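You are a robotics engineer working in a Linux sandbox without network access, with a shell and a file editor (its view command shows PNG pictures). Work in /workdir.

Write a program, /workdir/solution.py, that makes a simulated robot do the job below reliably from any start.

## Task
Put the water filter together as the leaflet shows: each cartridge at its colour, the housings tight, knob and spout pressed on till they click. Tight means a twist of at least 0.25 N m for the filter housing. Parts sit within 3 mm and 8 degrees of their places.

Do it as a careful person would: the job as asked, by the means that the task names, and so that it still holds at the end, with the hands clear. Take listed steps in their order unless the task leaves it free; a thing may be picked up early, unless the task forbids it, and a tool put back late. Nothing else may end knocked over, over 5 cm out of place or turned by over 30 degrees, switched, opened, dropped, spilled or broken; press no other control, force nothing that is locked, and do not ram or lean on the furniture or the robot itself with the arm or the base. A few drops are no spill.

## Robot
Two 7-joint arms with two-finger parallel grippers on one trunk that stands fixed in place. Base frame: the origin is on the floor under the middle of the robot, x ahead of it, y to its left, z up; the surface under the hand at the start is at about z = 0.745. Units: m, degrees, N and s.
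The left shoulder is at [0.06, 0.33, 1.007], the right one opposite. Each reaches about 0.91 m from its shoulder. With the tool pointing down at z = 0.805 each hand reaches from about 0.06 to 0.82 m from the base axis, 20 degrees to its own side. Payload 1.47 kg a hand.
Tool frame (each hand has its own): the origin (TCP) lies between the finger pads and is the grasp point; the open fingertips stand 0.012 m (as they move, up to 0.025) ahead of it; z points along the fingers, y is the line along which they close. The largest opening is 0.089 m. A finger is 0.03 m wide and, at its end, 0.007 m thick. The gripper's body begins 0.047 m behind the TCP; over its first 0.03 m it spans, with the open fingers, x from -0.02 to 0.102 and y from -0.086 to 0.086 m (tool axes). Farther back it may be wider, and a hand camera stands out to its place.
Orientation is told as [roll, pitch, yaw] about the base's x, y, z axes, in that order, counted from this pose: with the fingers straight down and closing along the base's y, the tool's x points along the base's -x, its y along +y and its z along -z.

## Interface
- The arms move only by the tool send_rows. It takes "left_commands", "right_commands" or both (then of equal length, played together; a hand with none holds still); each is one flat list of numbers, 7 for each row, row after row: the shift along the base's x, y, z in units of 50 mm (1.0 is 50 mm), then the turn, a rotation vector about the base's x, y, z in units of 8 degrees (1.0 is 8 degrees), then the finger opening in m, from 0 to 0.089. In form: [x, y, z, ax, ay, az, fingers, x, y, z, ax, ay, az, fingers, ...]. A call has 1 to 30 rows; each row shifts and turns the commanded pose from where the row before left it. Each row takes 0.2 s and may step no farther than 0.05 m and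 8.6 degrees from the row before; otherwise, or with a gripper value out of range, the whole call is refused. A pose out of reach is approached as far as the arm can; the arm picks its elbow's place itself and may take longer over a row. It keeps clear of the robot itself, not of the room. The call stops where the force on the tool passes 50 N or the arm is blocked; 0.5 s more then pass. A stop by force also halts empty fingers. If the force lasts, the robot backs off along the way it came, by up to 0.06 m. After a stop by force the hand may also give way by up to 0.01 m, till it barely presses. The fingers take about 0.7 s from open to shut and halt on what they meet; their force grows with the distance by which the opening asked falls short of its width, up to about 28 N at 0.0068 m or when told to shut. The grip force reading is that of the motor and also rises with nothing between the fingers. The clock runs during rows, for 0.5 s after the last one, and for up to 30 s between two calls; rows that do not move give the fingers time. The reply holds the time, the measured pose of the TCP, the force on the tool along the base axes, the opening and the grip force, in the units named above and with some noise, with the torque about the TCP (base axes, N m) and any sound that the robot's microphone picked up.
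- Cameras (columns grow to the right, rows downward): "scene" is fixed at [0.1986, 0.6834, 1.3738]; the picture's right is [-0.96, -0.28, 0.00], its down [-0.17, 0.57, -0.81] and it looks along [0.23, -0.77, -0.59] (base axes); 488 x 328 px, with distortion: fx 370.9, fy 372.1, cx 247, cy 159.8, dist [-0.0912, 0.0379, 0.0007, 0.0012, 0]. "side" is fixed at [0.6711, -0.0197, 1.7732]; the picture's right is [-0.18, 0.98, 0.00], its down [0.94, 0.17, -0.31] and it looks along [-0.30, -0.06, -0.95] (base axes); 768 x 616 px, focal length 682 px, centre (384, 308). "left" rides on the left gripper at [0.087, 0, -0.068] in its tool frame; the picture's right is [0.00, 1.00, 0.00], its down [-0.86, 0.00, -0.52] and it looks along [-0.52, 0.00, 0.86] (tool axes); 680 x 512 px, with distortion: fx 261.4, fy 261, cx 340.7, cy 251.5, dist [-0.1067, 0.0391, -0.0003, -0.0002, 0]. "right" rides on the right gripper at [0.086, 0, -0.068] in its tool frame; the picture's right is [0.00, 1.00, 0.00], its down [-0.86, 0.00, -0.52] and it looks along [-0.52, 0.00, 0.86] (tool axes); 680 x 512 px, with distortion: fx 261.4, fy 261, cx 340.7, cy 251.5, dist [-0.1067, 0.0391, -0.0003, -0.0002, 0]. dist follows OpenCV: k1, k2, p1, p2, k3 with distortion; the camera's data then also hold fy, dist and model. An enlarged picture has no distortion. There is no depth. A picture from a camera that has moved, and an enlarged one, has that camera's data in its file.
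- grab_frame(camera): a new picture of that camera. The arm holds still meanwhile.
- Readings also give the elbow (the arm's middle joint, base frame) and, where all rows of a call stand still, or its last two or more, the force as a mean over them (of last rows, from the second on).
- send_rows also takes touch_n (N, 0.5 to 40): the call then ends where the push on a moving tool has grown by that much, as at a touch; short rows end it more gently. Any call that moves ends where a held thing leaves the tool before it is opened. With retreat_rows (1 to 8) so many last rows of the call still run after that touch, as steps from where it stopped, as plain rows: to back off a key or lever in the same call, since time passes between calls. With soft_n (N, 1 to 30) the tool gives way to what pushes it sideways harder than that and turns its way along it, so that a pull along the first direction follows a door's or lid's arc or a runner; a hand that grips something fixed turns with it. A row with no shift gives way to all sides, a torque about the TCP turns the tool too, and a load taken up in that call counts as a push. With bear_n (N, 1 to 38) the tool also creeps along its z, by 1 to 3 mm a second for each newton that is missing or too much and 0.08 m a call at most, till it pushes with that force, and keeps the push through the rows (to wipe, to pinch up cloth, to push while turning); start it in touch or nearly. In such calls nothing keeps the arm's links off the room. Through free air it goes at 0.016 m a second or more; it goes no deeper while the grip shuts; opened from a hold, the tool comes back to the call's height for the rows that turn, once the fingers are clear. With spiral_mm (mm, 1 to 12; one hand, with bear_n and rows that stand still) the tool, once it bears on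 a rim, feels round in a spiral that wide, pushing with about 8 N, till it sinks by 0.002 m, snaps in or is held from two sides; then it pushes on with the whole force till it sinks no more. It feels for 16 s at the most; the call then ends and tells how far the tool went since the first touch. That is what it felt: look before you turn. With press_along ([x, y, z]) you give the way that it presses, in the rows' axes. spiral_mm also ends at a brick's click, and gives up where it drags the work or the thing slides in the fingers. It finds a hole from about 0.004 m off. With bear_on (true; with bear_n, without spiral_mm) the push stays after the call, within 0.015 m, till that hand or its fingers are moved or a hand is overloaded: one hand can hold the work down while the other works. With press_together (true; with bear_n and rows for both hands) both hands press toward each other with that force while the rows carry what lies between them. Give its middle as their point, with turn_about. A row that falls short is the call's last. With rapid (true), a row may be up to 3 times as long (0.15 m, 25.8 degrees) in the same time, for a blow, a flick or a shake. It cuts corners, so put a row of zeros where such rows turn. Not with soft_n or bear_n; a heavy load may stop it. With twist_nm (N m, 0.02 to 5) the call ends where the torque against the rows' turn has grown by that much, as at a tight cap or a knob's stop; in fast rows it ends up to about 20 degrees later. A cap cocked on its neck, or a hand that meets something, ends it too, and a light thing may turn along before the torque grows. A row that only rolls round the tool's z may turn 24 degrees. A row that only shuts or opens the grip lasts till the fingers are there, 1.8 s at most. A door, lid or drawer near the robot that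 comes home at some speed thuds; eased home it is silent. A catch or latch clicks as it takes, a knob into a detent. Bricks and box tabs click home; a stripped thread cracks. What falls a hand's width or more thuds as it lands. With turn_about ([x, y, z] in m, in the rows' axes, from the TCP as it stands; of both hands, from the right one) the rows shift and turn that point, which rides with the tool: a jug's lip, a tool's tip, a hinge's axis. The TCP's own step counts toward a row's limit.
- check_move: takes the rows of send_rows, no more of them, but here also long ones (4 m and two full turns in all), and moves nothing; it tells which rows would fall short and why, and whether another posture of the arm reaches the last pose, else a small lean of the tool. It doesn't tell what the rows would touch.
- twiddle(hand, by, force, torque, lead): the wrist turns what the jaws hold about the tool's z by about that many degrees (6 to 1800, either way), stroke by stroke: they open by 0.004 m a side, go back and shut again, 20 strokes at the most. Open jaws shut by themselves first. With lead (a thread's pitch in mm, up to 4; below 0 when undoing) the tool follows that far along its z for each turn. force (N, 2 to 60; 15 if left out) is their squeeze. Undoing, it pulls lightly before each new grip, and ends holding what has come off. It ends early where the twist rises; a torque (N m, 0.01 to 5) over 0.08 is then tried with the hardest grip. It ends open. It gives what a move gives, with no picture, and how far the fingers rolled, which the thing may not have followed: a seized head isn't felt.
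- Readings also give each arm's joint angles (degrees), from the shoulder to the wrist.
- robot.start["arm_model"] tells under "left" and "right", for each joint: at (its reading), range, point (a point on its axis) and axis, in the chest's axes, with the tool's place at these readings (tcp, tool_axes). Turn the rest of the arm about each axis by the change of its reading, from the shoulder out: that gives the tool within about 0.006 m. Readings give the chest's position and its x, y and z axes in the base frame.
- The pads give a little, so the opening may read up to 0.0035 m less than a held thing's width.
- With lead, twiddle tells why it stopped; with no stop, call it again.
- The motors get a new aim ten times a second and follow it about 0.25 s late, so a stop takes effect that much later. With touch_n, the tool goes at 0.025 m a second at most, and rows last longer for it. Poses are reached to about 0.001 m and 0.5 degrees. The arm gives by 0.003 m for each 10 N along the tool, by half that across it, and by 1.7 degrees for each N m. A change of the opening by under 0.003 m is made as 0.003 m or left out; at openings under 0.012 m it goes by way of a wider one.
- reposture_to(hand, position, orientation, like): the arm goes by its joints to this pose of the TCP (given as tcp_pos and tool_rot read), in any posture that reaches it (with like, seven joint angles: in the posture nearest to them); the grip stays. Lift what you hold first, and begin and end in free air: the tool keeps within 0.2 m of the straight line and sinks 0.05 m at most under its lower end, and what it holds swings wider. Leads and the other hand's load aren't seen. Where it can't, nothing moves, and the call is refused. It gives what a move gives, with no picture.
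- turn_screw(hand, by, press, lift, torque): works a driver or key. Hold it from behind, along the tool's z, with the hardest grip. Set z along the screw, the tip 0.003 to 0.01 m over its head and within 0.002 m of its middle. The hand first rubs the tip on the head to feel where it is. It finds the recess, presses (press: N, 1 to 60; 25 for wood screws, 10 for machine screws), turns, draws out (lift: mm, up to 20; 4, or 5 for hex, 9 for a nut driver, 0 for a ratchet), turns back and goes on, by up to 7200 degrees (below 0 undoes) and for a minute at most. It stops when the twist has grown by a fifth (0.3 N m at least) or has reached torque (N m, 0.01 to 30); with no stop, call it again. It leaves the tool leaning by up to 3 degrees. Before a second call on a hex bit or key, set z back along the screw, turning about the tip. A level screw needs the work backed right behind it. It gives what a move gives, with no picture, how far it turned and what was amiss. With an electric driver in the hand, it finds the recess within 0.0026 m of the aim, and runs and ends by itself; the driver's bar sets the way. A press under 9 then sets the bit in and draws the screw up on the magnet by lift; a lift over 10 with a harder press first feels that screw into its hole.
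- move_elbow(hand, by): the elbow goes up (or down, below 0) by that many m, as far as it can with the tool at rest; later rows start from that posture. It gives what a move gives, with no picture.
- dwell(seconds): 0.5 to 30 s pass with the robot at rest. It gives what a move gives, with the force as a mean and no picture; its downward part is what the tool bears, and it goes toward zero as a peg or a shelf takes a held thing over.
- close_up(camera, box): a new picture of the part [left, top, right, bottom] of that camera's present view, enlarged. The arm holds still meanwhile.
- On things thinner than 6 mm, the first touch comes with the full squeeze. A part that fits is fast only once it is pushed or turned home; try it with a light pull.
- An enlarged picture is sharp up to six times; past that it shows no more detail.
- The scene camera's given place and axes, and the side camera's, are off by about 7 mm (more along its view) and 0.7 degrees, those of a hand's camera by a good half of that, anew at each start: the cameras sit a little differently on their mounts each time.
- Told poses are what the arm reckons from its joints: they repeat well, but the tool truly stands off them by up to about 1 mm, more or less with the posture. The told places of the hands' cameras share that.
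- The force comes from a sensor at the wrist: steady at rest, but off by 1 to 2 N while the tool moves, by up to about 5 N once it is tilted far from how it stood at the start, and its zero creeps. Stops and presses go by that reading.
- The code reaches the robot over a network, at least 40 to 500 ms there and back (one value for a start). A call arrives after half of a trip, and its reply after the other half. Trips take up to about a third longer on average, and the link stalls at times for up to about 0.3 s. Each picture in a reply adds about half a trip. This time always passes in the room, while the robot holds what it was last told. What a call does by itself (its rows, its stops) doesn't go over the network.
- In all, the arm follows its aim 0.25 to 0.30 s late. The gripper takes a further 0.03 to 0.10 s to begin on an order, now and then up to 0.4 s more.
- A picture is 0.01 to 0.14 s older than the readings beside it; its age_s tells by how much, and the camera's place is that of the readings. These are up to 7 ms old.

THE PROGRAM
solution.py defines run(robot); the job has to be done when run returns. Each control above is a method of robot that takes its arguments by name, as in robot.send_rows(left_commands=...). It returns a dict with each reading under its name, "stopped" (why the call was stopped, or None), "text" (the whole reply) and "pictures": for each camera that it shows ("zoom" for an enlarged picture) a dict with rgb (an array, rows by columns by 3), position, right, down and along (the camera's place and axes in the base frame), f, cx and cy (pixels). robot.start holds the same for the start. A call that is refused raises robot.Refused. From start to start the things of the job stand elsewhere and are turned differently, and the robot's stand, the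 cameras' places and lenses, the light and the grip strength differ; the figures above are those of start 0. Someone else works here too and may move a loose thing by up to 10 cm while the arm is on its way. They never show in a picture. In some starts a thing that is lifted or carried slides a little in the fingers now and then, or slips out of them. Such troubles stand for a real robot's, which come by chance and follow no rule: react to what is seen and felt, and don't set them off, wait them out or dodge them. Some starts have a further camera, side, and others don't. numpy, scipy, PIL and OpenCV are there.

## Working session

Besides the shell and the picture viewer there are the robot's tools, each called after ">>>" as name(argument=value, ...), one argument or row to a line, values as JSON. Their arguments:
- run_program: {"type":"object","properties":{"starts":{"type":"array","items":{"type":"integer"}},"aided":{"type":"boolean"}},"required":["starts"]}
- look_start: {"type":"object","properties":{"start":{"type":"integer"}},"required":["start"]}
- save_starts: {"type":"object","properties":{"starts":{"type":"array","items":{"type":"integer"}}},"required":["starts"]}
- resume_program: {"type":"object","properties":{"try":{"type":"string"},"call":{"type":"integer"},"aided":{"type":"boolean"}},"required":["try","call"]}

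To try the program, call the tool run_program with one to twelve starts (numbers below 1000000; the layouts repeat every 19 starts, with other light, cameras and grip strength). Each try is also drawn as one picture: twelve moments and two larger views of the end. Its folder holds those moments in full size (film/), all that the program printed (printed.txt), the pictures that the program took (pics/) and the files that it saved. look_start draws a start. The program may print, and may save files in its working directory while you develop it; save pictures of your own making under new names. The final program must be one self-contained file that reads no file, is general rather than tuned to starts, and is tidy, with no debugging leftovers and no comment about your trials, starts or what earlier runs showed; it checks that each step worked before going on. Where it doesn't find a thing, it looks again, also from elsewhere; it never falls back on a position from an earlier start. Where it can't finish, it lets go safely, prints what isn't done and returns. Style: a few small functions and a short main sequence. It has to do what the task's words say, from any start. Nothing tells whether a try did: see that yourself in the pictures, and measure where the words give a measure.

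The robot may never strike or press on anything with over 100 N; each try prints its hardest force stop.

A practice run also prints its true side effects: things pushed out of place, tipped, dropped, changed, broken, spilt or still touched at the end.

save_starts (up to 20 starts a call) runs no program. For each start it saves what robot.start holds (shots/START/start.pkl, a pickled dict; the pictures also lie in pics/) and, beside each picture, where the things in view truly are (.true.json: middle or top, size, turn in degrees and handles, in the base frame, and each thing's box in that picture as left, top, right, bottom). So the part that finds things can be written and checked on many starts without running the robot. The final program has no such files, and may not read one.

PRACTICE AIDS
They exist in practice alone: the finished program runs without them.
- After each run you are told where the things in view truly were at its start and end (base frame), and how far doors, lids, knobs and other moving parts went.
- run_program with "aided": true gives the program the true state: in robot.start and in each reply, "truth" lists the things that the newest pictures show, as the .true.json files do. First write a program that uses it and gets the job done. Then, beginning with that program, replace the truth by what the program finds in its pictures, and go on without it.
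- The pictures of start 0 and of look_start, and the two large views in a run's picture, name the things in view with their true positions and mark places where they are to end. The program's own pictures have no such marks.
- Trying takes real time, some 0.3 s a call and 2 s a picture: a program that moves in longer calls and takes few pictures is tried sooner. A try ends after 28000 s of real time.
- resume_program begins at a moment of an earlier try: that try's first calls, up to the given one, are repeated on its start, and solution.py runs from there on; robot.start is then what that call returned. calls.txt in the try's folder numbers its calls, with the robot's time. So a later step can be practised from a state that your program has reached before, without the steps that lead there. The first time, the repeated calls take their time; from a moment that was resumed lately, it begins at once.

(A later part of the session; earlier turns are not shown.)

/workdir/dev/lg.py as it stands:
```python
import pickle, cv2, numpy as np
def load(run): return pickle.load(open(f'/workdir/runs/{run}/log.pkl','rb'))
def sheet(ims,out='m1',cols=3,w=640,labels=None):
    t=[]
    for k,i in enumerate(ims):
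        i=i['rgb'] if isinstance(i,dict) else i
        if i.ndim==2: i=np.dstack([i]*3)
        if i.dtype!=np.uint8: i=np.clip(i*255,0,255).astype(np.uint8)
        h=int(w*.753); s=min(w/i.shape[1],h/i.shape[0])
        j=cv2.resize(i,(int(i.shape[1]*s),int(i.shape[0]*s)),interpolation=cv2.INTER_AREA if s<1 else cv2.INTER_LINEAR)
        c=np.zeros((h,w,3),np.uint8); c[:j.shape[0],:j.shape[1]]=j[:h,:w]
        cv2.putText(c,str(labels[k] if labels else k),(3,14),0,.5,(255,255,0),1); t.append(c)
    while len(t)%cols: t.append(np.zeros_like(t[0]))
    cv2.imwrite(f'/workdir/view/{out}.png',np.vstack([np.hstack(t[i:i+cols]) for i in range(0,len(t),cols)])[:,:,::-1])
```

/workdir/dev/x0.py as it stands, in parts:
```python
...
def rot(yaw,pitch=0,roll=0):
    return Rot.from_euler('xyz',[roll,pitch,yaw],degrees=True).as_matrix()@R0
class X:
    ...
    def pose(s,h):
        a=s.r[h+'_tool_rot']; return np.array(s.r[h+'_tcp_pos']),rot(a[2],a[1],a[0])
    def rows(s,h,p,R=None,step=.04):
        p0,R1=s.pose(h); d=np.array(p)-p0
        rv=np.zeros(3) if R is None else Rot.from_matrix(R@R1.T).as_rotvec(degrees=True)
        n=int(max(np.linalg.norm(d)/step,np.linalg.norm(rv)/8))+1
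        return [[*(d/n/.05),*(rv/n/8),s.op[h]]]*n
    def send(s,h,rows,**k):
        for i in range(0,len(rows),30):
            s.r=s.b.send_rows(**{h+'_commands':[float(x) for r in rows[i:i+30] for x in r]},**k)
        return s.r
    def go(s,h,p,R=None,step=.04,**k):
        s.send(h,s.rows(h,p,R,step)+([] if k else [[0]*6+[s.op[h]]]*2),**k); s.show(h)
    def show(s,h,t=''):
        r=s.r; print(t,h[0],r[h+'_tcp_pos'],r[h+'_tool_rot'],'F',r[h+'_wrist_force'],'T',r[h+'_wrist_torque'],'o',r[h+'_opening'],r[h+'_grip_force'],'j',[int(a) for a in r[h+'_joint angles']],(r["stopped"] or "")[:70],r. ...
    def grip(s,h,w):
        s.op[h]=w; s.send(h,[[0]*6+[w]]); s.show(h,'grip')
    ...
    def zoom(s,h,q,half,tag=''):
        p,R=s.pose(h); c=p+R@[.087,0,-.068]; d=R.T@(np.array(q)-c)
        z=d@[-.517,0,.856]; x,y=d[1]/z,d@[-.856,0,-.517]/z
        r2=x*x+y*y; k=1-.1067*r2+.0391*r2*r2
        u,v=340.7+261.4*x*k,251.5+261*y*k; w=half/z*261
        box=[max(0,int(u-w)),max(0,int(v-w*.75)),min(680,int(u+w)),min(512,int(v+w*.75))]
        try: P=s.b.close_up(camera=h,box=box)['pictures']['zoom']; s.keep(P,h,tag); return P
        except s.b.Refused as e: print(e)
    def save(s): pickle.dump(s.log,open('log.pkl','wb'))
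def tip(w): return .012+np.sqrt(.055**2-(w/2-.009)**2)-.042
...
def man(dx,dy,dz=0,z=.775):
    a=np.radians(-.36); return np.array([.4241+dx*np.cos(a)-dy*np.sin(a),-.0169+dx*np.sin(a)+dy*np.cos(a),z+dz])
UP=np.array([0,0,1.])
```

```bash
cd /workdir; sed -i 's/np.radians(-.36); return np.array(\[.4241+/np.radians(-.1); return np.array([.425+/; s/,-.0169+dx/,-.0154+dx/' dev/x0.py; cat >> dev/x0.py <<'E'
def fine(x,h,p,R=None):
    x.send(h,x.rows(h,p,R)+[[0]*6+[x.op[h]]])
    for i in range(3):
        if np.linalg.norm(x.pose(h)[0]-p)<.0003: break
        x.send(h,x.rows(h,p,R))
def tr(x,h,name):
    return [(t['centre'],t['tilt'],t['yaw'],t['foot_top_z']) for t in x.b.grab_frame(camera=h).get('truth',[]) if name in t['name']]
E
cat dev/x0.py > solution.py; cat >> solution.py <<'E'
def run(robot):
    x=X(robot); h='left'
    x.go('right',(.3,-.36,1.15))
    c=np.array([.332,-.0075,.756]); x.op[h]=.061; fine(x,h,c+UP*.06,rot(0))
    def near(): return min(tr(x,h,'ring'),key=lambda t:abs(t[0][1]+.007))
    for dz,w,pitch in ((.0005,.054,0),(-.0005,.054,0),(-.0005,.053,0),(-.0005,.051,0),(-.0015,.052,0),(-.0005,.047,0),(-.001,.052,25),(-.001,.048,25)):
        R=rot(0,pitch); low=c+UP*dz-R@[0,0,tip(w)]-(R@[.004,0,0]*np.sign((R@[1,0,0])[2])*-1 if pitch else 0)
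        x.op[h]=.061; fine(x,h,low+UP*.01,R); fine(x,h,low+UP*.001,R); x.send(h,[[0,0,-.02,0,0,0,.061]]); x.op[h]=w; x.send(h,[[0]*6+[w]]*2); x.show(h,'shut')
        x.send(h,[[0,0,.1,0,0,0,w]]*2+[[0,0,.6,0,0,0,w]]+[[0,1,0,0,0,0,w],[0,-1,0,0,0,0,w]]); t=near(); print(dz,w,pitch,x.r[h+'_opening'],x.r[h+'_grip_force'],t); x.zoom(h,c+UP*.04,.05)
        x.send(h,[[0,0,-.6,0,0,0,w]]+[[0,0,-.09,0,0,0,w]]*2+[[0]*6+[.061]]*2); x.op[h]=.061; fine(x,h,c+UP*.06); t=near(); c[:2]=np.array(t[0][:2])-[0,.0005]
    x.go(h,(.4,.25,1.05),rot(0))
    h='right'
    c=np.array([.307,-.28,.765]); t=man(-.026,-.163)
    x.op[h]=.045; fine(x,h,c+UP*.22,rot(90)); fine(x,h,c+UP*.08); x.zoom(h,c,.04,'knob'); fine(x,h,c+UP*(tip(.026)-.015)); x.grip(h,0); x.zoom(h,c,.04,'knob')
    zz=.005+tip(.026); x.go(h,c+UP*.2); fine(x,h,t+UP*.19,rot(0)); fine(x,h,t+UP*(zz+.018)); x.zoom(h,t+UP*.02,.04,'knob')
    x.go(h,t+UP*(zz-.003),step=.003,touch_n=4); print('foot',x.pose(h)[0][2]-zz-.775)
    for i in range(12):
        x.send(h,[[0,0,-.03,0,0,0,0]]); x.show(h,'%.4f'%(x.pose(h)[0][2]-zz-.775)); print([(k,v) for k,v in x.r.items() if 'sound' in k or 'hear' in k or 'micro' in k])
        if x.r[h+'_wrist_force'][2]>38: break
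    print(x.r['text'][-300:]); print(tr(x,h,'knob')); x.zoom(h,t+UP*.02,.04,'knob')
    x.send(h,[[0,0,.1,0,0,0,0]]); x.grip(h,.04); x.go(h,t+UP*.22); print(tr(x,h,'knob'))
    c=np.array([.522,-.150,.916]); t=man(.024,-.163)
    for yaw in (0,90,180,270):
        R=rot(yaw); fine(x,h,c+UP*.07+R@[.05,0,0],R); x.zoom(h,c+[0,-.02,-.07],.1,'spout')
    x.op[h]=.04; fine(x,h,c+UP*.07,rot(266)); c=c+[0,-.009,0]
    fine(x,h,c+UP*.05); fine(x,h,c+UP*(tip(.012)-.04)); x.grip(h,0); x.zoom(h,c-UP*.09,.1,'spout'); print(tr(x,h,'spout'))
    x.go(h,c+UP*.08); x.zoom(h,c,.1,'spout'); print(tr(x,h,'spout'))
    zz=.161-.04+tip(.012); t=t+[0,-.009,0]
    fine(x,h,t+UP*(zz+.08),rot(270)); fine(x,h,t+UP*(zz+.022)); x.zoom(h,t+UP*.02,.04,'spout'); print(tr(x,h,'spout'))
    x.send(h,[[0]*7]*2,bear_n=15,spiral_mm=5); print(x.r['text'][-400:]); x.show(h); print('foot',x.pose(h)[0][2]-zz-.775); print(tr(x,h,'spout'))
    for i in range(10):
        x.send(h,[[0,0,-.03,0,0,0,0]]); x.show(h,'%.4f'%(x.pose(h)[0][2]-zz-.775)); print([(k,v) for k,v in x.r.items() if 'sound' in k or 'hear' in k or 'micro' in k])
        if x.r[h+'_wrist_force'][2]>38: break
    print(tr(x,h,'spout')); x.zoom(h,t+UP*.02,.04,'spout')
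    x.send(h,[[0,0,.1,0,0,0,0]]); x.grip(h,.04); x.go(h,t+UP*.25); print(tr(x,h,'spout'))
    x.save(); print('.\n'*900)
E
```

```text
(no output)
```

>>> run_program(
  starts=[0],
  aided=true,
)

```text
start 0: the program ran to its end; ended at 262 s after 256 calls; force stops 0; side effects: none; picture: runs/009_start0/film.png
truly, at the start (base frame, m): seal ring middle [0.332, -0.007, 0.758], turned -2.0 degrees; sediment cartridge middle [0.528, 0.166, 0.792], turned 140.0 degrees; cartridge stopper middle [0.542, -0.041, 0.757], turned 111.0 degrees; seal ring middle [0.33, -0.094, 0.758], turned -2.0 degrees; carbon cartridge middle [0.619, 0.256, 0.792], turned 172.0 degrees; cartridge stopper middle [0.647, 0.167, 0.757], turned 6.0 degrees; seal ring middle [0.327, -0.181, 0.758], turned -2.0 degrees; ceramic cartridge middle [0.348, 0.191, 0.792], turned 145.0 degrees; cartridge stopper middle [0.417, 0.276, 0.757], turned 171.0 degrees; filter housing middle [0.542, -0.284, 0.815], turned 3.0 degrees; filter housing middle [0.441, -0.25, 0.815], turned 0.0 degrees; filter housing middle [0.395, -0.377, 0.771], turned 115.0 degrees; swan spout middle [0.52, -0.178, 0.835], turned -94.0 degrees; tap knob middle [0.307, -0.28, 0.755], turned -72.0 degrees; seal rest middle [0.33, -0.094, 0.75], turned -92.0 degrees; spout stand middle [0.521, -0.163, 0.759], turned -94.0 degrees
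truly, at the end (base frame, m): seal ring middle [0.341, 0.07, 0.754], turned 21.0 degrees; sediment cartridge middle [0.528, 0.166, 0.792], turned 140.0 degrees; cartridge stopper middle [0.542, -0.041, 0.757], turned 111.0 degrees; seal ring middle [0.327, -0.049, 0.758], turned -8.0 degrees; carbon cartridge middle [0.619, 0.256, 0.792], turned 172.0 degrees; cartridge stopper middle [0.647, 0.167, 0.757], turned 6.0 degrees; seal ring middle [0.317, -0.129, 0.758], turned -8.0 degrees; ceramic cartridge middle [0.348, 0.191, 0.792], turned 145.0 degrees; cartridge stopper middle [0.417, 0.276, 0.757], turned 171.0 degrees; filter housing middle [0.542, -0.284, 0.815], turned 3.0 degrees; filter housing middle [0.441, -0.25, 0.815], turned 0.0 degrees; filter housing middle [0.395, -0.377, 0.771], turned 115.0 degrees; swan spout middle [0.448, -0.206, 0.854], turned -92.0 degrees; tap knob middle [0.399, -0.178, 0.786], turned -163.0 degrees; spout stand middle [0.521, -0.162, 0.759], turned -94.0 degrees; seal rest middle [0.329, -0.043, 0.75], turned -97.0 degrees
486, -0.1869, 0.9114] [0.8, -0.1, -90.4] F [-7.0, 3.5, 29.0] T [0.1, 0.28, -0.03] o 0.0118 27.7 j [-106, 11, 127, 134, -11, 52, -60]  
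[]
[([0.448, -0.206, 0.854], 1, -92.0, [0.774, 0.933]), ([0.521, -0.162, 0.759], 0, -94.0, [0.745, 0.773])]
grip r [0.4486, -0.1868, 0.9114] [0.8, -0.4, -90.4] F [0.3, 0.3, 0.0] T [-0.04, 0.05, -0.01] o 0.04 0.0 j [-105, 11, 127, 134, -12, 53, -59]  
 r [0.447, -0.1918, 0.9488] [0.9, -1.0, -90.3] F [0.2, 0.5, 0.3] T [-0.06, 0.04, -0.01] o 0.04 0.1 j [-105, 16, 129, 130, -16, 60, -56] stopped in row 3 (right hand): the arm was blocked (forearm on somethi 
[([0.448, -0.206, 0.854], 0, -92.0, [0.775, 0.933]), ([0.521, -0.162, 0.759], 0, -94.0, [0.745, 0.773])]
.
.
.
.
.
.
.
.
.
.
.
.
.
.
.
.
.
.
.
.
.
.
.
.
.
.
.
.
.
.
.
.
.
.
.
.
.
.
.
.
.
.
.
.
.
.
.
.
.
.
.
.
.
.
.
.
.
.
.
.
.
.
.
.
.
.
.
.
.
.
.
.
.
.
.
.
.
.
.
.
.
.
.
.
.
.
.
.
.
.
.
.
.
.
.
.
.
.
.
.
.
.
.
.
.
.
.
.
.
.
.
.
.
.
.
.
.
.
.
.
.
.
.
.
.
.
.
.
.
.
.
.
.
.
.
.
.
.
.
.
.
.
.
.
.
.
.
.
.
.
.
.
.
.
.
.
.
.
.
.
.
.
.
.
.
.
.
.
.
.
.
.
.
.
.
.
.
.
.
.
.
.
.
.
.
.
.
.
.
.
.
.
.
.
.
.
.
.
.
.
.
.
.
.
.
.
.
.
.
.
.
.
.
.
.
.
.
.
.
.
.
.
.
.
.
.
.
.
.
.
.
.
.
.
.
.
.
.
.
.
.
.
.
.
.
.
.
.
.
.
.
.
.
.
.
.
.
.
.
.
.
.
.
.
.
.
.
.
.
.
.
.
.
.
.
.
.
.
.
.
.
.
.
.
.
.
.
.
.
.
.
.
.
.
.
.
.
.
.
.
.
.
.
.
.
.
.
.
.
.
.
.
.
.
.
.
.
.
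.
.
.
.
.
.
.
.
.
.
.
.
.
.
.
.
.
.
.
.
.
.
.
.
.
.
.
.
.
.
.
.
.
.
.
.
.
.
.
.
.
.
.
.
.
.
.
.
.
.
.
.
.
.
.
.
.
.
.
.
.
.
.
.
.
.
.
.
.
.
.
.
.
.
.
.
.
.
.
.
.
.
.
.
.
.
.
.
.
.
.
.
.
.
.
.
.
.
.
.
.
.
.
.
.
.
.
.
.
.
.
.
.
.
.
.
.
.
.
.
.
.
.
.
.
.
.
.
.
.
.
.
.
.
.
.
.
.
.
.
.
.
.
.
.
.
.
.
.
.
.
.
.
.
.
.
.
.
.
.
.
.
.
.
.
.
.
.
.
.
.
.
.
.
.
.
.
.
.
.
.
.
.
.
.
.
.
.
.
.
.
.
.
.
.
.
.
.
.
.
.
.
.
.
.
.
.
.
.
.
.
.
.
.
.
.
.
.
.
.
.
.
.
.
.
.
.
.
.
.
.
.
.
.
.
.
.
.
.
.
.
.
.
.
.
.
.
.
.
.
.
.
.
.
.
.
.
.
.
.
.
.
.
.
.
.
.
.
.
.
.
.
.
.
.
.
.
.
.
.
.
.
.
.
.
.
.
.
.
.
.
.
.
.
.
.
.
.
.
.
.
.
.
.
.
.
.
.
.
.
.
.
.
.
.
.
.
.
.
.
.
.
.
.
.
.
.
.
.
.
.
.
.
.
.
.
.
.
.
.
.
.
.
.
.
.
.
.
.
.
.
.
.
.
.
.
.
.
.
.
.
.
.
.
.
.
.
.
.
.
.
.
.
.
.
.
.
.
.
.
.
.
.
.
.
.
.
.
.
.
.
.
.
.
.
.
.
.
.
.
.
.
.
.
.
.
.
.
.
.
.
.
.
.
.
.
.
.
.
.
.
.
.
.
.
.
.
.
.
.
.
.
.
.
.
.
.
.
.
.
.
.
.
.
.
.
.
.
.
.
.
.
.
.
.
.
.
.
.
.
.
.
.
.
.
.
.
.
.
.
.
.
.
.
.
.
.
.
.
.
.
.
.
.
.
.
.
.
.
.
.
.
.
.
.
.
.
.
.
.
.
.
.
.
.
.
.
.
.
.
.
.
.
.
.
.
.
.
.
.
.
.
.
.
.
.
.
.
.
.
.
.
.
.
.
.
.
.
.
.
.
.
.
.
.
.
.
.
.
.
.
.
.
.
.
.
.
.
.
.
.
.
.
.
.
.
.
.
.
.
.
.
.
.
.
.
.
.
.
.
.
.
```

```bash
cd /workdir; grep -v '^\.$\|^\[\]$' runs/009_start0/printed.txt | cut -c1-175 | grep -v "^right_\|^chest\|^left_" | sed 's/ j \[[^]]*\]//' | head -75;  cd dev; python3 -c "
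from lg import *
L=load('009_start0')
sheet(L,cols=6,w=320)
"
```

```text
 r [0.3, -0.3598, 1.1498] [0.0, 0.0, -0.1] F [0.3, 0.0, 0.0] T [0.0, 0.05, 0.0] o 0.0888 0.0  
shut l [0.3321, -0.0072, 0.7787] [0.0, 0.0, 0.0] F [0.0, -0.1, 0.2] T [0.02, 0.0, 0.0] o 0.054 0.7  
0.0005 0.054 0 0.054 0.0 ([0.332, -0.007, 0.758], 0, -2.0, [0.756, 0.76])
shut l [0.3324, -0.0097, 0.7783] [0.0, 0.0, 0.0] F [0.8, -0.2, 2.7] T [0.0, 0.06, -0.01] o 0.0544 1.2  
-0.0005 0.054 0 0.054 0.1 ([0.33, -0.008, 0.758], 0, -2.0, [0.756, 0.76])
shut l [0.3319, -0.0117, 0.7784] [0.1, -0.2, -0.1] F [0.8, -1.1, 2.3] T [-0.06, 0.06, 0.01] o 0.0536 0.9  
-0.0005 0.053 0 0.0529 0.1 ([0.331, -0.011, 0.758], 0, 3.0, [0.756, 0.76])
shut l [0.3323, -0.0125, 0.7788] [-0.1, 0.1, -0.2] F [1.0, -0.6, 2.2] T [0.07, -0.02, -0.02] o 0.0514 0.7  
-0.0005 0.051 0 0.0507 0.1 ([0.334, 0.035, 0.754], 14, 12.0, [0.743, 0.764])
shut l [0.3335, 0.0415, 0.7784] [-0.2, -0.2, -0.3] F [0.7, -0.5, 2.9] T [-0.06, 0.08, -0.01] o 0.0522 0.5  
-0.0015 0.052 0 0.0522 0.0 ([0.333, 0.043, 0.754], 14, 11.0, [0.743, 0.764])
shut l [0.3331, 0.0428, 0.7795] [0.0, -0.1, 0.3] F [0.2, -0.8, 1.1] T [-0.01, 0.04, 0.0] o 0.0474 0.5  
-0.0005 0.047 0 0.0466 0.0 ([0.333, 0.046, 0.754], 14, 10.0, [0.743, 0.764])
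shut l [0.3389, 0.0488, 0.773] [1.4, 25.2, 0.9] F [0.7, 0.7, 2.8] T [0.01, 0.03, -0.03] o 0.0533 0.0 stopped in row 2 (left hand): the held t
-0.001 0.052 25 0.0514 0.1 ([0.321, -0.056, 0.758], 0, -8.0, [0.756, 0.76])
shut l [0.3327, -0.0621, 0.7808] [-0.2, 24.9, 0.0] F [0.5, -1.6, 11.8] T [-0.32, 0.0, 0.0] o 0.0496 3.5  
-0.001 0.048 25 0.0481 0.0 ([0.323, -0.057, 0.758], 0, -10.0, [0.756, 0.76])
 l [0.4003, 0.2501, 1.0497] [0.1, 0.2, 0.1] F [0.2, -0.5, 0.3] T [0.06, 0.03, -0.01] o 0.0607 0.0  
grip r [0.3067, -0.2796, 0.7746] [0.1, 0.2, 90.5] F [0.1, 0.1, 0.5] T [-0.03, 0.01, -0.01] o 0.0255 27.9  
 r [0.3076, -0.2806, 0.9655] [0.1, 0.2, 90.4] F [0.0, 0.0, 0.3] T [-0.01, 0.0, -0.01] o 0.0255 27.6  
 r [0.399, -0.1785, 0.8152] [-0.1, -0.3, 0.1] F [0.0, -0.4, 0.8] T [-0.04, -0.02, -0.01] o 0.0255 28.1 stopped in row 5 (right hand): the fo
foot 0.010345647392390078
0.0100 r [0.3993, -0.1784, 0.8149] [-0.1, -0.3, 0.1] F [0.5, -0.4, 2.3] T [-0.03, 0.01, -0.01] o 0.0255 28.3  
0.0101 r [0.3994, -0.1782, 0.815] [-0.2, -0.4, 0.0] F [-0.6, -1.7, 7.2] T [-0.16, -0.03, -0.01] o 0.0255 28.0  
0.0061 r [0.3995, -0.1786, 0.811] [-0.1, -0.4, 0.1] F [1.4, -1.5, 0.2] T [-0.06, -0.06, 0.0] o 0.0255 27.8  
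0.0058 r [0.3994, -0.1786, 0.8107] [-0.2, -0.5, 0.0] F [2.7, -2.2, 1.5] T [-0.09, -0.09, 0.0] o 0.0255 28.5  
0.0035 r [0.3997, -0.1787, 0.8084] [-0.2, -0.5, 0.0] F [3.2, -1.8, 1.2] T [-0.08, -0.06, 0.0] o 0.0255 27.8  
0.0022 r [0.3994, -0.1788, 0.8071] [-0.2, -0.5, 0.0] F [3.6, -1.8, 0.9] T [-0.08, -0.04, 0.0] o 0.0255 27.4  
0.0011 r [0.3995, -0.1786, 0.806] [-0.2, -0.5, 0.0] F [3.4, -1.8, 1.5] T [-0.07, -0.04, 0.0] o 0.0255 28.1  
0.0010 r [0.3995, -0.1786, 0.8059] [-0.2, -0.4, 0.0] F [1.9, -2.0, 4.6] T [-0.08, -0.01, 0.0] o 0.0255 27.7  
0.0009 r [0.3996, -0.1785, 0.8058] [-0.1, -0.4, 0.0] F [0.3, -2.4, 10.1] T [-0.04, 0.11, 0.0] o 0.0255 28.5  
0.0008 r [0.3998, -0.1785, 0.8057] [-0.1, -0.3, 0.0] F [-1.2, -2.7, 13.2] T [-0.04, 0.12, -0.01] o 0.0255 27.9  
0.0008 r [0.4, -0.1785, 0.8057] [-0.1, -0.3, 0.0] F [-3.0, -3.1, 18.3] T [-0.05, 0.2, -0.01] o 0.0255 28.0  
0.0006 r [0.4001, -0.1785, 0.8055] [-0.1, -0.3, 0.0] F [-4.4, -3.3, 21.1] T [-0.07, 0.19, -0.01] o 0.0255 27.5  
ight_grip_force: 27.5
right joints allow a turn about the tool's z of: [20.0, -360.0]
[([0.399, -0.178, 0.786], 1, -163.0, [0.776, 0.796])]
grip r [0.3997, -0.1785, 0.8058] [-0.1, -0.3, 0.1] F [0.0, 0.0, 0.5] T [0.01, 0.01, -0.01] o 0.0396 0.0  
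 r [0.3978, -0.1783, 0.9913] [-0.1, -0.3, 0.1] F [0.3, 0.2, 0.0] T [-0.02, 0.04, -0.01] o 0.0396 0.1  
[([0.399, -0.178, 0.786], 0, -163.0, [0.776, 0.796])]
grip r [0.522, -0.1586, 0.9015] [0.0, -0.1, -93.7] F [0.3, 0.4, 0.2] T [-0.05, -0.02, -0.01] o 0.0118 27.7  
[([0.52, -0.178, 0.835], 2, -94.0, [0.755, 0.916]), ([0.521, -0.163, 0.759], 0, -94.0, [0.745, 0.773])]
 r [0.5219, -0.1593, 0.9959] [-0.1, -0.1, -93.7] F [0.1, 0.0, -0.4] T [0.01, 0.01, -0.01] o 0.0118 28.2  
[([0.52, -0.179, 0.93], 2, -94.0, [0.85, 1.01]), ([0.521, -0.162, 0.759], 0, -94.0, [0.745, 0.773])]
[([0.45, -0.208, 0.877], 2, -90.0, [0.797, 0.957]), ([0.521, -0.162, 0.759], 0, -94.0, [0.745, 0.773])]
opening: 0.0118
right joints allow a turn about the tool's z of: [240.0, -150.0]
the right tool went since the first touch: [-0.0008, -0.0034, -0.0017]
 r [0.4485, -0.1906, 0.9189] [0.9, -0.8, -90.6] F [-0.7, 0.6, 12.7] T [-0.19, -0.03, 0.0] o 0.0118 27.8  
foot -0.0020181208709838527
[([0.448, -0.209, 0.853], 3, -92.0, [0.773, 0.934]), ([0.521, -0.162, 0.759], 0, -94.0, [0.745, 0.773])]
-0.0022 r [0.4487, -0.1904, 0.9187] [0.8, -0.8, -90.6] F [-1.0, 0.0, 16.2] T [-0.17, 0.16, 0.01] o 0.0118 28.3  
-0.0025 r [0.4488, -0.1893, 0.9184] [0.8, -0.9, -90.6] F [-2.2, 1.4, 17.8] T [-0.17, 0.15, 0.0] o 0.0118 27.5  
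[('heard', 'snap')]
-0.0025 r [0.4488, -0.1893, 0.9184] [0.9, -0.7, -90.5] F [-2.0, 1.1, 20.0] T [-0.12, 0.18, 0.02] o 0.0118 28.3  
-0.0026 r [0.4488, -0.1889, 0.9183] [0.9, -0.6, -90.5] F [-3.9, 1.1, 24.1] T [-0.15, 0.22, 0.03] o 0.0118 28.2  
-0.0026 r [0.4489, -0.189, 0.9183] [0.9, -0.5, -90.5] F [-5.6, 1.2, 26.4] T [-0.1, 0.22, 0.02] o 0.0118 28.1  
-0.0032 r [0.4485, -0.1858, 0.9177] [1.2, -0.5, -90.3] F [-6.0, 6.9, 28.3] T [-0.3, 0.08, -0.13] o 0.0118 28.5  
-0.0034 r [0.4487, -0.1856, 0.9175] [1.0, -0.2, -90.3] F [-9.4, 4.9, 30.5] T [0.06, 0.23, -0.02] o 0.0118 27.7  
-0.0095 r [0.4486, -0.1869, 0.9114] [0.8, -0.1, -90.4] F [-3.8, 4.8, 21.9] T [0.13, 0.25, 0.0] o 0.0118 27.6  
-0.0095 r [0.4486, -0.1869, 0.9114] [0.8, -0.1, -90.4] F [-4.9, 4.7, 24.3] T [0.14, 0.23, -0.03] o 0.0118 27.8  
-0.0095 r [0.4486, -0.1869, 0.9114] [0.8, -0.1, -90.4] F [-7.0, 3.5, 29.0] T [0.1, 0.28, -0.03] o 0.0118 27.7  
[([0.448, -0.206, 0.854], 1, -92.0, [0.774, 0.933]), ([0.521, -0.162, 0.759], 0, -94.0, [0.745, 0.773])]
grip r [0.4486, -0.1868, 0.9114] [0.8, -0.4, -90.4] F [0.3, 0.3, 0.0] T [-0.04, 0.05, -0.01] o 0.04 0.0  
 r [0.447, -0.1918, 0.9488] [0.9, -1.0, -90.3] F [0.2, 0.5, 0.3] T [-0.06, 0.04, -0.01] o 0.04 0.1 stopped in row 3 (right hand): the arm 
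[([0.448, -0.206, 0.854], 0, -92.0, [0.775, 0.933]), ([0.521, -0.162, 0.759], 0, -94.0, [0.745, 0.773])]
```

View /workdir/view/m1.png

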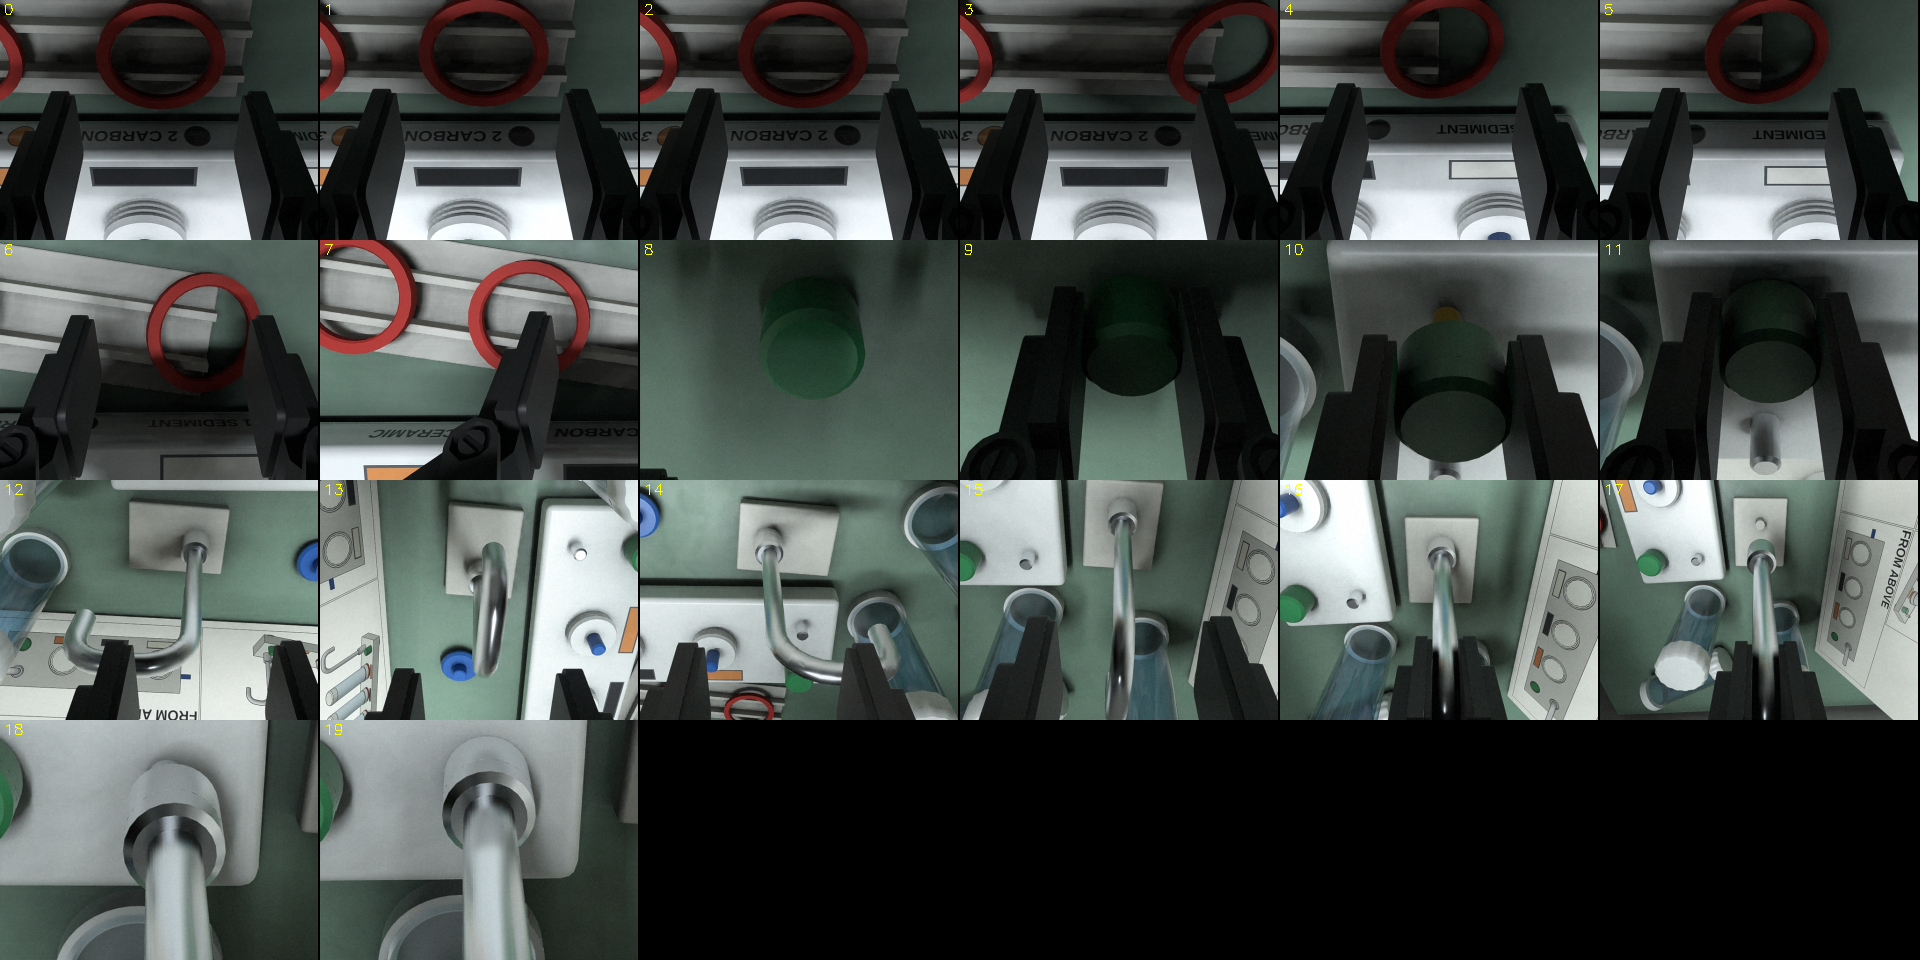

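```bash
cd /workdir; grep -n "blocked" runs/009_start0/printed.txt | cut -c1-400; grep -o " j \[[^]]*\]" runs/009_start0/printed.txt | tail -32 | uniq | tr '\n' ' '; cd dev; python3 -c "
from lg import *
L=load('009_start0')
for P in L[8:]: print(P['r']['right_tcp_pos'],P['r']['right_tool_rot'][2],P['r']['right_joint angles'],P['r']['right_elbow'])
"
```

```text
95: r [0.447, -0.1918, 0.9488] [0.9, -1.0, -90.3] F [0.2, 0.5, 0.3] T [-0.06, 0.04, -0.01] o 0.04 0.1 j [-105, 16, 129, 130, -16, 60, -56] stopped in row 3 (right hand): the arm was blocked (forearm on somethi 
 j [-19, -19, 39, 171, 28, 26, 82]  j [-19, -50, 24, 153, 19, 75, 81]  j [-62, -43, 87, 144, 56, 54, 163]  j [-63, -42, 88, 144, 56, 53, 163]  j [-62, -43, 88, 144, 57, 53, 163]  j [-63, -42, 89, 144, 57, 53, 162]  j [-64, -42, 89, 144, 57, 53, 162]  j [-64, -42, 90, 144, 57, 53, 162]  j [-64, -42, 89, 144, 57, 53, 162]  j [-52, -48, 58, 130, 40, 82, 168]  j [-115, -12, 133, 117, 10, 54, -73]  j [-110, -5, 128, 108, 4, 68, -69]  j [-107, 12, 129, 133, -13, 54, -59]  j [-106, 12, 128, 133, -12, 54, -59]  j [-106, 12, 128, 133, -13, 54, -59]  j [-106, 12, 128, 133, -12, 54, -59]  j [-106, 12, 128, 133, -12, 53, -59]  j [-106, 11, 127, 134, -11, 52, -60]  j [-105, 11, 127, 134, -12, 53, -59]  j [-105, 16, 129, 130, -16, 60, -56] [0.3065, -0.28, 0.8443] 90.4 [-16.6, -38.7, 32.8, 168.1, 26.4, 49.2, 81.6] [-0.0741, -0.2601, 1.2631]
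[0.3067, -0.2796, 0.7746] 90.5 [-19.4, -19.8, 39.6, 171.6, 28.2, 26.9, 82.4] [0.0128, -0.2779, 1.296]
[0.3992, -0.1783, 0.8231] 0.1 [-61.1, -43.3, 85.3, 144.0, 55.3, 55.9, 163.7] [0.0101, -0.132, 1.2231]
[0.4001, -0.1785, 0.8055] 0.0 [-64.3, -42.7, 90.0, 144.1, 57.6, 53.2, 162.6] [0.0209, -0.128, 1.2219]
[0.4719, -0.1495, 0.9853] 0.1 [-72.2, -45.8, 74.6, 115.5, 44.4, 82.7, 169.0] [0.0472, -0.1239, 1.2211]
[0.5218, -0.1999, 0.9858] 90.2 [-82.1, -19.5, 89.3, 111.8, 21.2, 69.5, 89.4] [0.0991, -0.226, 1.283]
[0.5717, -0.1496, 0.9861] -179.8 [-111.7, -22.7, 121.4, 96.3, 20.6, 72.7, 5.1] [0.1531, -0.2181, 1.267]
[0.5218, -0.0999, 0.9862] -89.9 [-109.9, -11.4, 132.7, 104.0, 9.0, 68.3, -70.2] [0.1278, -0.2559, 1.2869]
[0.522, -0.1586, 0.9015] -93.7 [-115.3, -12.1, 133.5, 117.7, 10.7, 54.4, -73.7] [0.136, -0.2589, 1.2861]
[0.5219, -0.1593, 0.9959] -93.7 [-110.3, -5.3, 128.8, 108.1, 4.4, 68.8, -69.3] [0.119, -0.2879, 1.296]
[0.4492, -0.1883, 0.9428] -89.9 [-112.7, 13.2, 135.1, 130.9, -11.1, 58.5, -61.2] [0.0819, -0.3719, 1.301]
[0.4486, -0.1869, 0.9114] -90.4 [-106.0, 11.4, 127.8, 134.2, -11.9, 52.7, -60.1] [0.0928, -0.3668, 1.3011]
```

View /workdir/runs/009_start0/film.png

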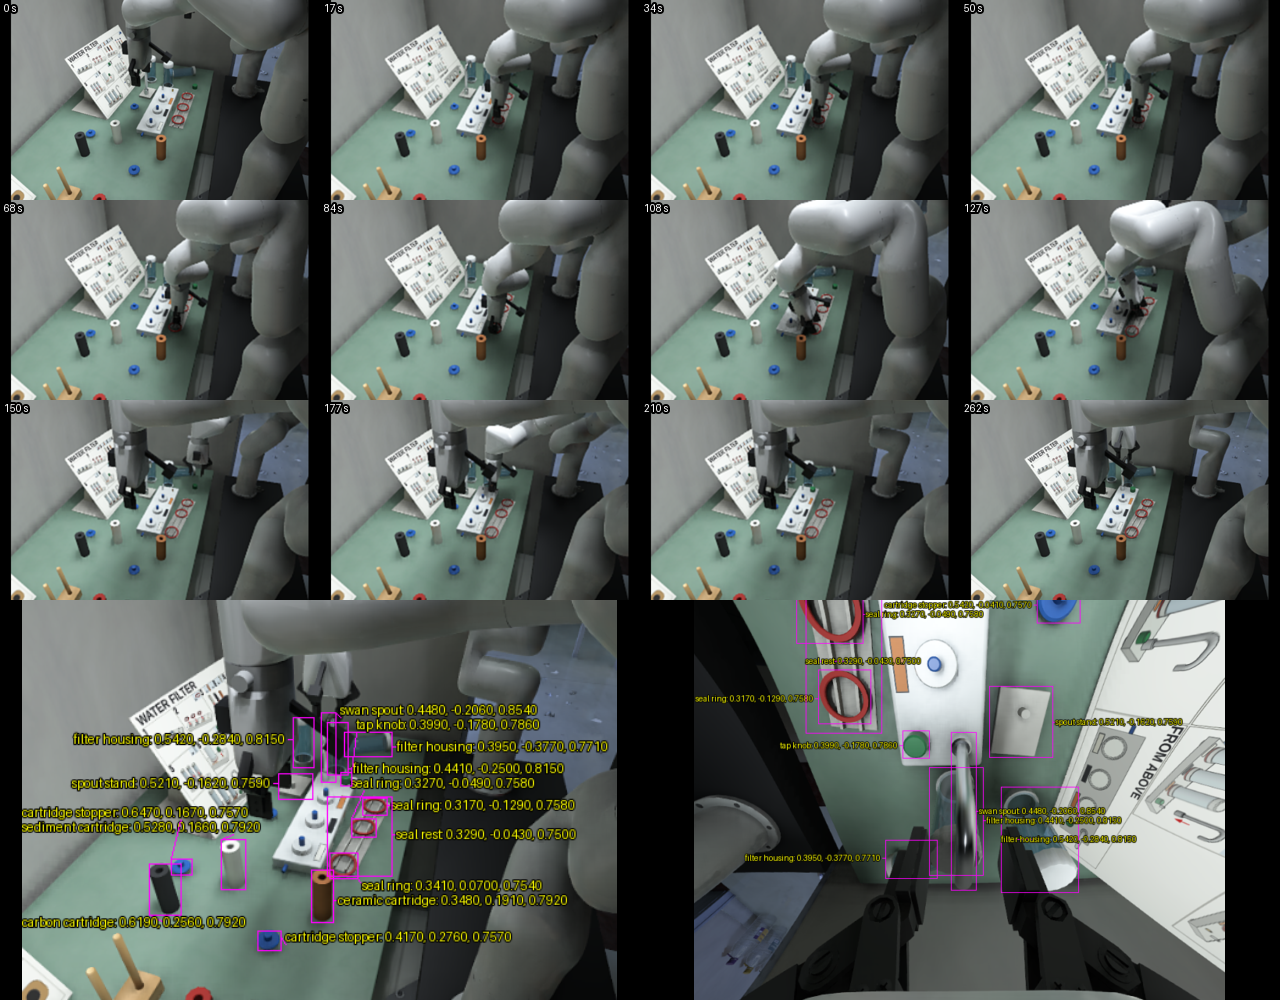

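```bash
cd /workdir; sed -i "s/r.get('sound','')/r.get('heard','')/" dev/x0.py; cat dev/x0.py > solution.py; cat >> solution.py <<'E'
def run(robot):
    x=X(robot); h='left'
    first=abs(robot.start['left_tcp_pos'][0]-.4591)<.001
    x.go('right',(.3,-.36,1.15))
    rings=sorted([np.array(t['centre']) for t in robot.start['truth'] if t['name']=='seal ring'],key=lambda c:-c[1]); rings=[c for i,c in enumerate(rings) if i==0 or abs(c[1]-rings[i-1][1])>.01]
    d=rings[0]-rings[-1]; yaw=np.degrees(np.arctan2(d[1],d[0]))
    def near(c): return min(tr(x,h,'ring'),key=lambda t:np.linalg.norm(np.array(t[0][:2])-c[:2]))
    for k,c in enumerate(rings):
        c=c*[1,1,0]+[0,-.0005,.756]
        if first:
            dz,w=((.0003,0),(.0003,.009),(-.0005,.0105))[k]; R=rot(90); wide=.02; low=c+UP*(dz+tip(.012))+R@[0,.0216,0]
        else:
            dz,w=((-.005,.053),(-.005,.050),(-.003,.053))[k]; R=rot(yaw); wide=.061; low=c+UP*(dz+tip(w))
        x.op[h]=wide; fine(x,h,low+UP*.08,R); fine(x,h,low+UP*.012,R); x.go(h,low,step=.003,touch_n=3); x.op[h]=w; x.send(h,[[0]*6+[w]]); x.send(h,[[0]*6+[w]]); x.show(h,'shut'); x.zoom(h,c,.05)
        x.send(h,[[0,0,.1,0,0,0,w]]*2+[[0,0,.6,0,0,0,w]]+[[0,.8,0,0,0,0,w],[0,-.8,0,0,0,0,w]]); t=near(c); print(dz,w,x.r[h+'_opening'],x.r[h+'_grip_force'],t); x.zoom(h,c+UP*.04,.05)
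        if first:
            t=man(0,.085-.085*k)+R@[0,.0216,0]+UP*(.012+tip(.012))
            x.go(h,t+UP*.03); fine(x,h,t+UP*.03); x.go(h,t-UP*.002,step=.002,touch_n=2); x.zoom(h,t-UP*.02,.05); x.grip(h,.016); x.go(h,t+UP*.06); x.zoom(h,t-UP*.02,.05); print(near(t))
        else:
            x.send(h,[[0,0,-.6,0,0,0,w]]+[[0,0,-.09,0,0,0,w]]*2+[[0]*6+[wide]]*2); x.op[h]=wide; x.go(h,low+UP*.08)
    x.go(h,(.4,.25,1.05),rot(0))
    if first:
        h='right'
        c=np.array([.307,-.28,.765]); t=man(-.026,-.163)
        x.op[h]=.045; fine(x,h,c+UP*.22,rot(90)); fine(x,h,c+UP*.08); fine(x,h,c+UP*(tip(.026)-.015)); x.grip(h,0)
        zz=.005+tip(.026); x.go(h,c+UP*.2); fine(x,h,t+UP*.19,rot(45)); fine(x,h,t+UP*(zz+.018))
        x.send(h,[[0]*7]*2,bear_n=15,spiral_mm=4); x.show(h,'%.4f'%(x.pose(h)[0][2]-zz-.775)); print(x.r['text'][-200:])
        x.send(h,[[0,0,.03,0,0,0,0]]); x.grip(h,.035); fine(x,h,t+UP*.07); x.grip(h,0); x.go(h,t+UP*(.018+tip(0)),step=.003,touch_n=5)
        for i in range(14):
            x.send(h,[[0,0,-.025,0,0,0,0]]); print('%.4f'%(x.pose(h)[0][2]-tip(0)-.795),x.r[h+'_wrist_force'],x.r.get('heard'),x.r['stopped'])
            if x.r[h+'_wrist_force'][2]>45 or x.r['stopped']: break
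        x.go(h,t+UP*.22); print(tr(x,h,'knob'))
    x.save()
E
```

```text
(no output)
```

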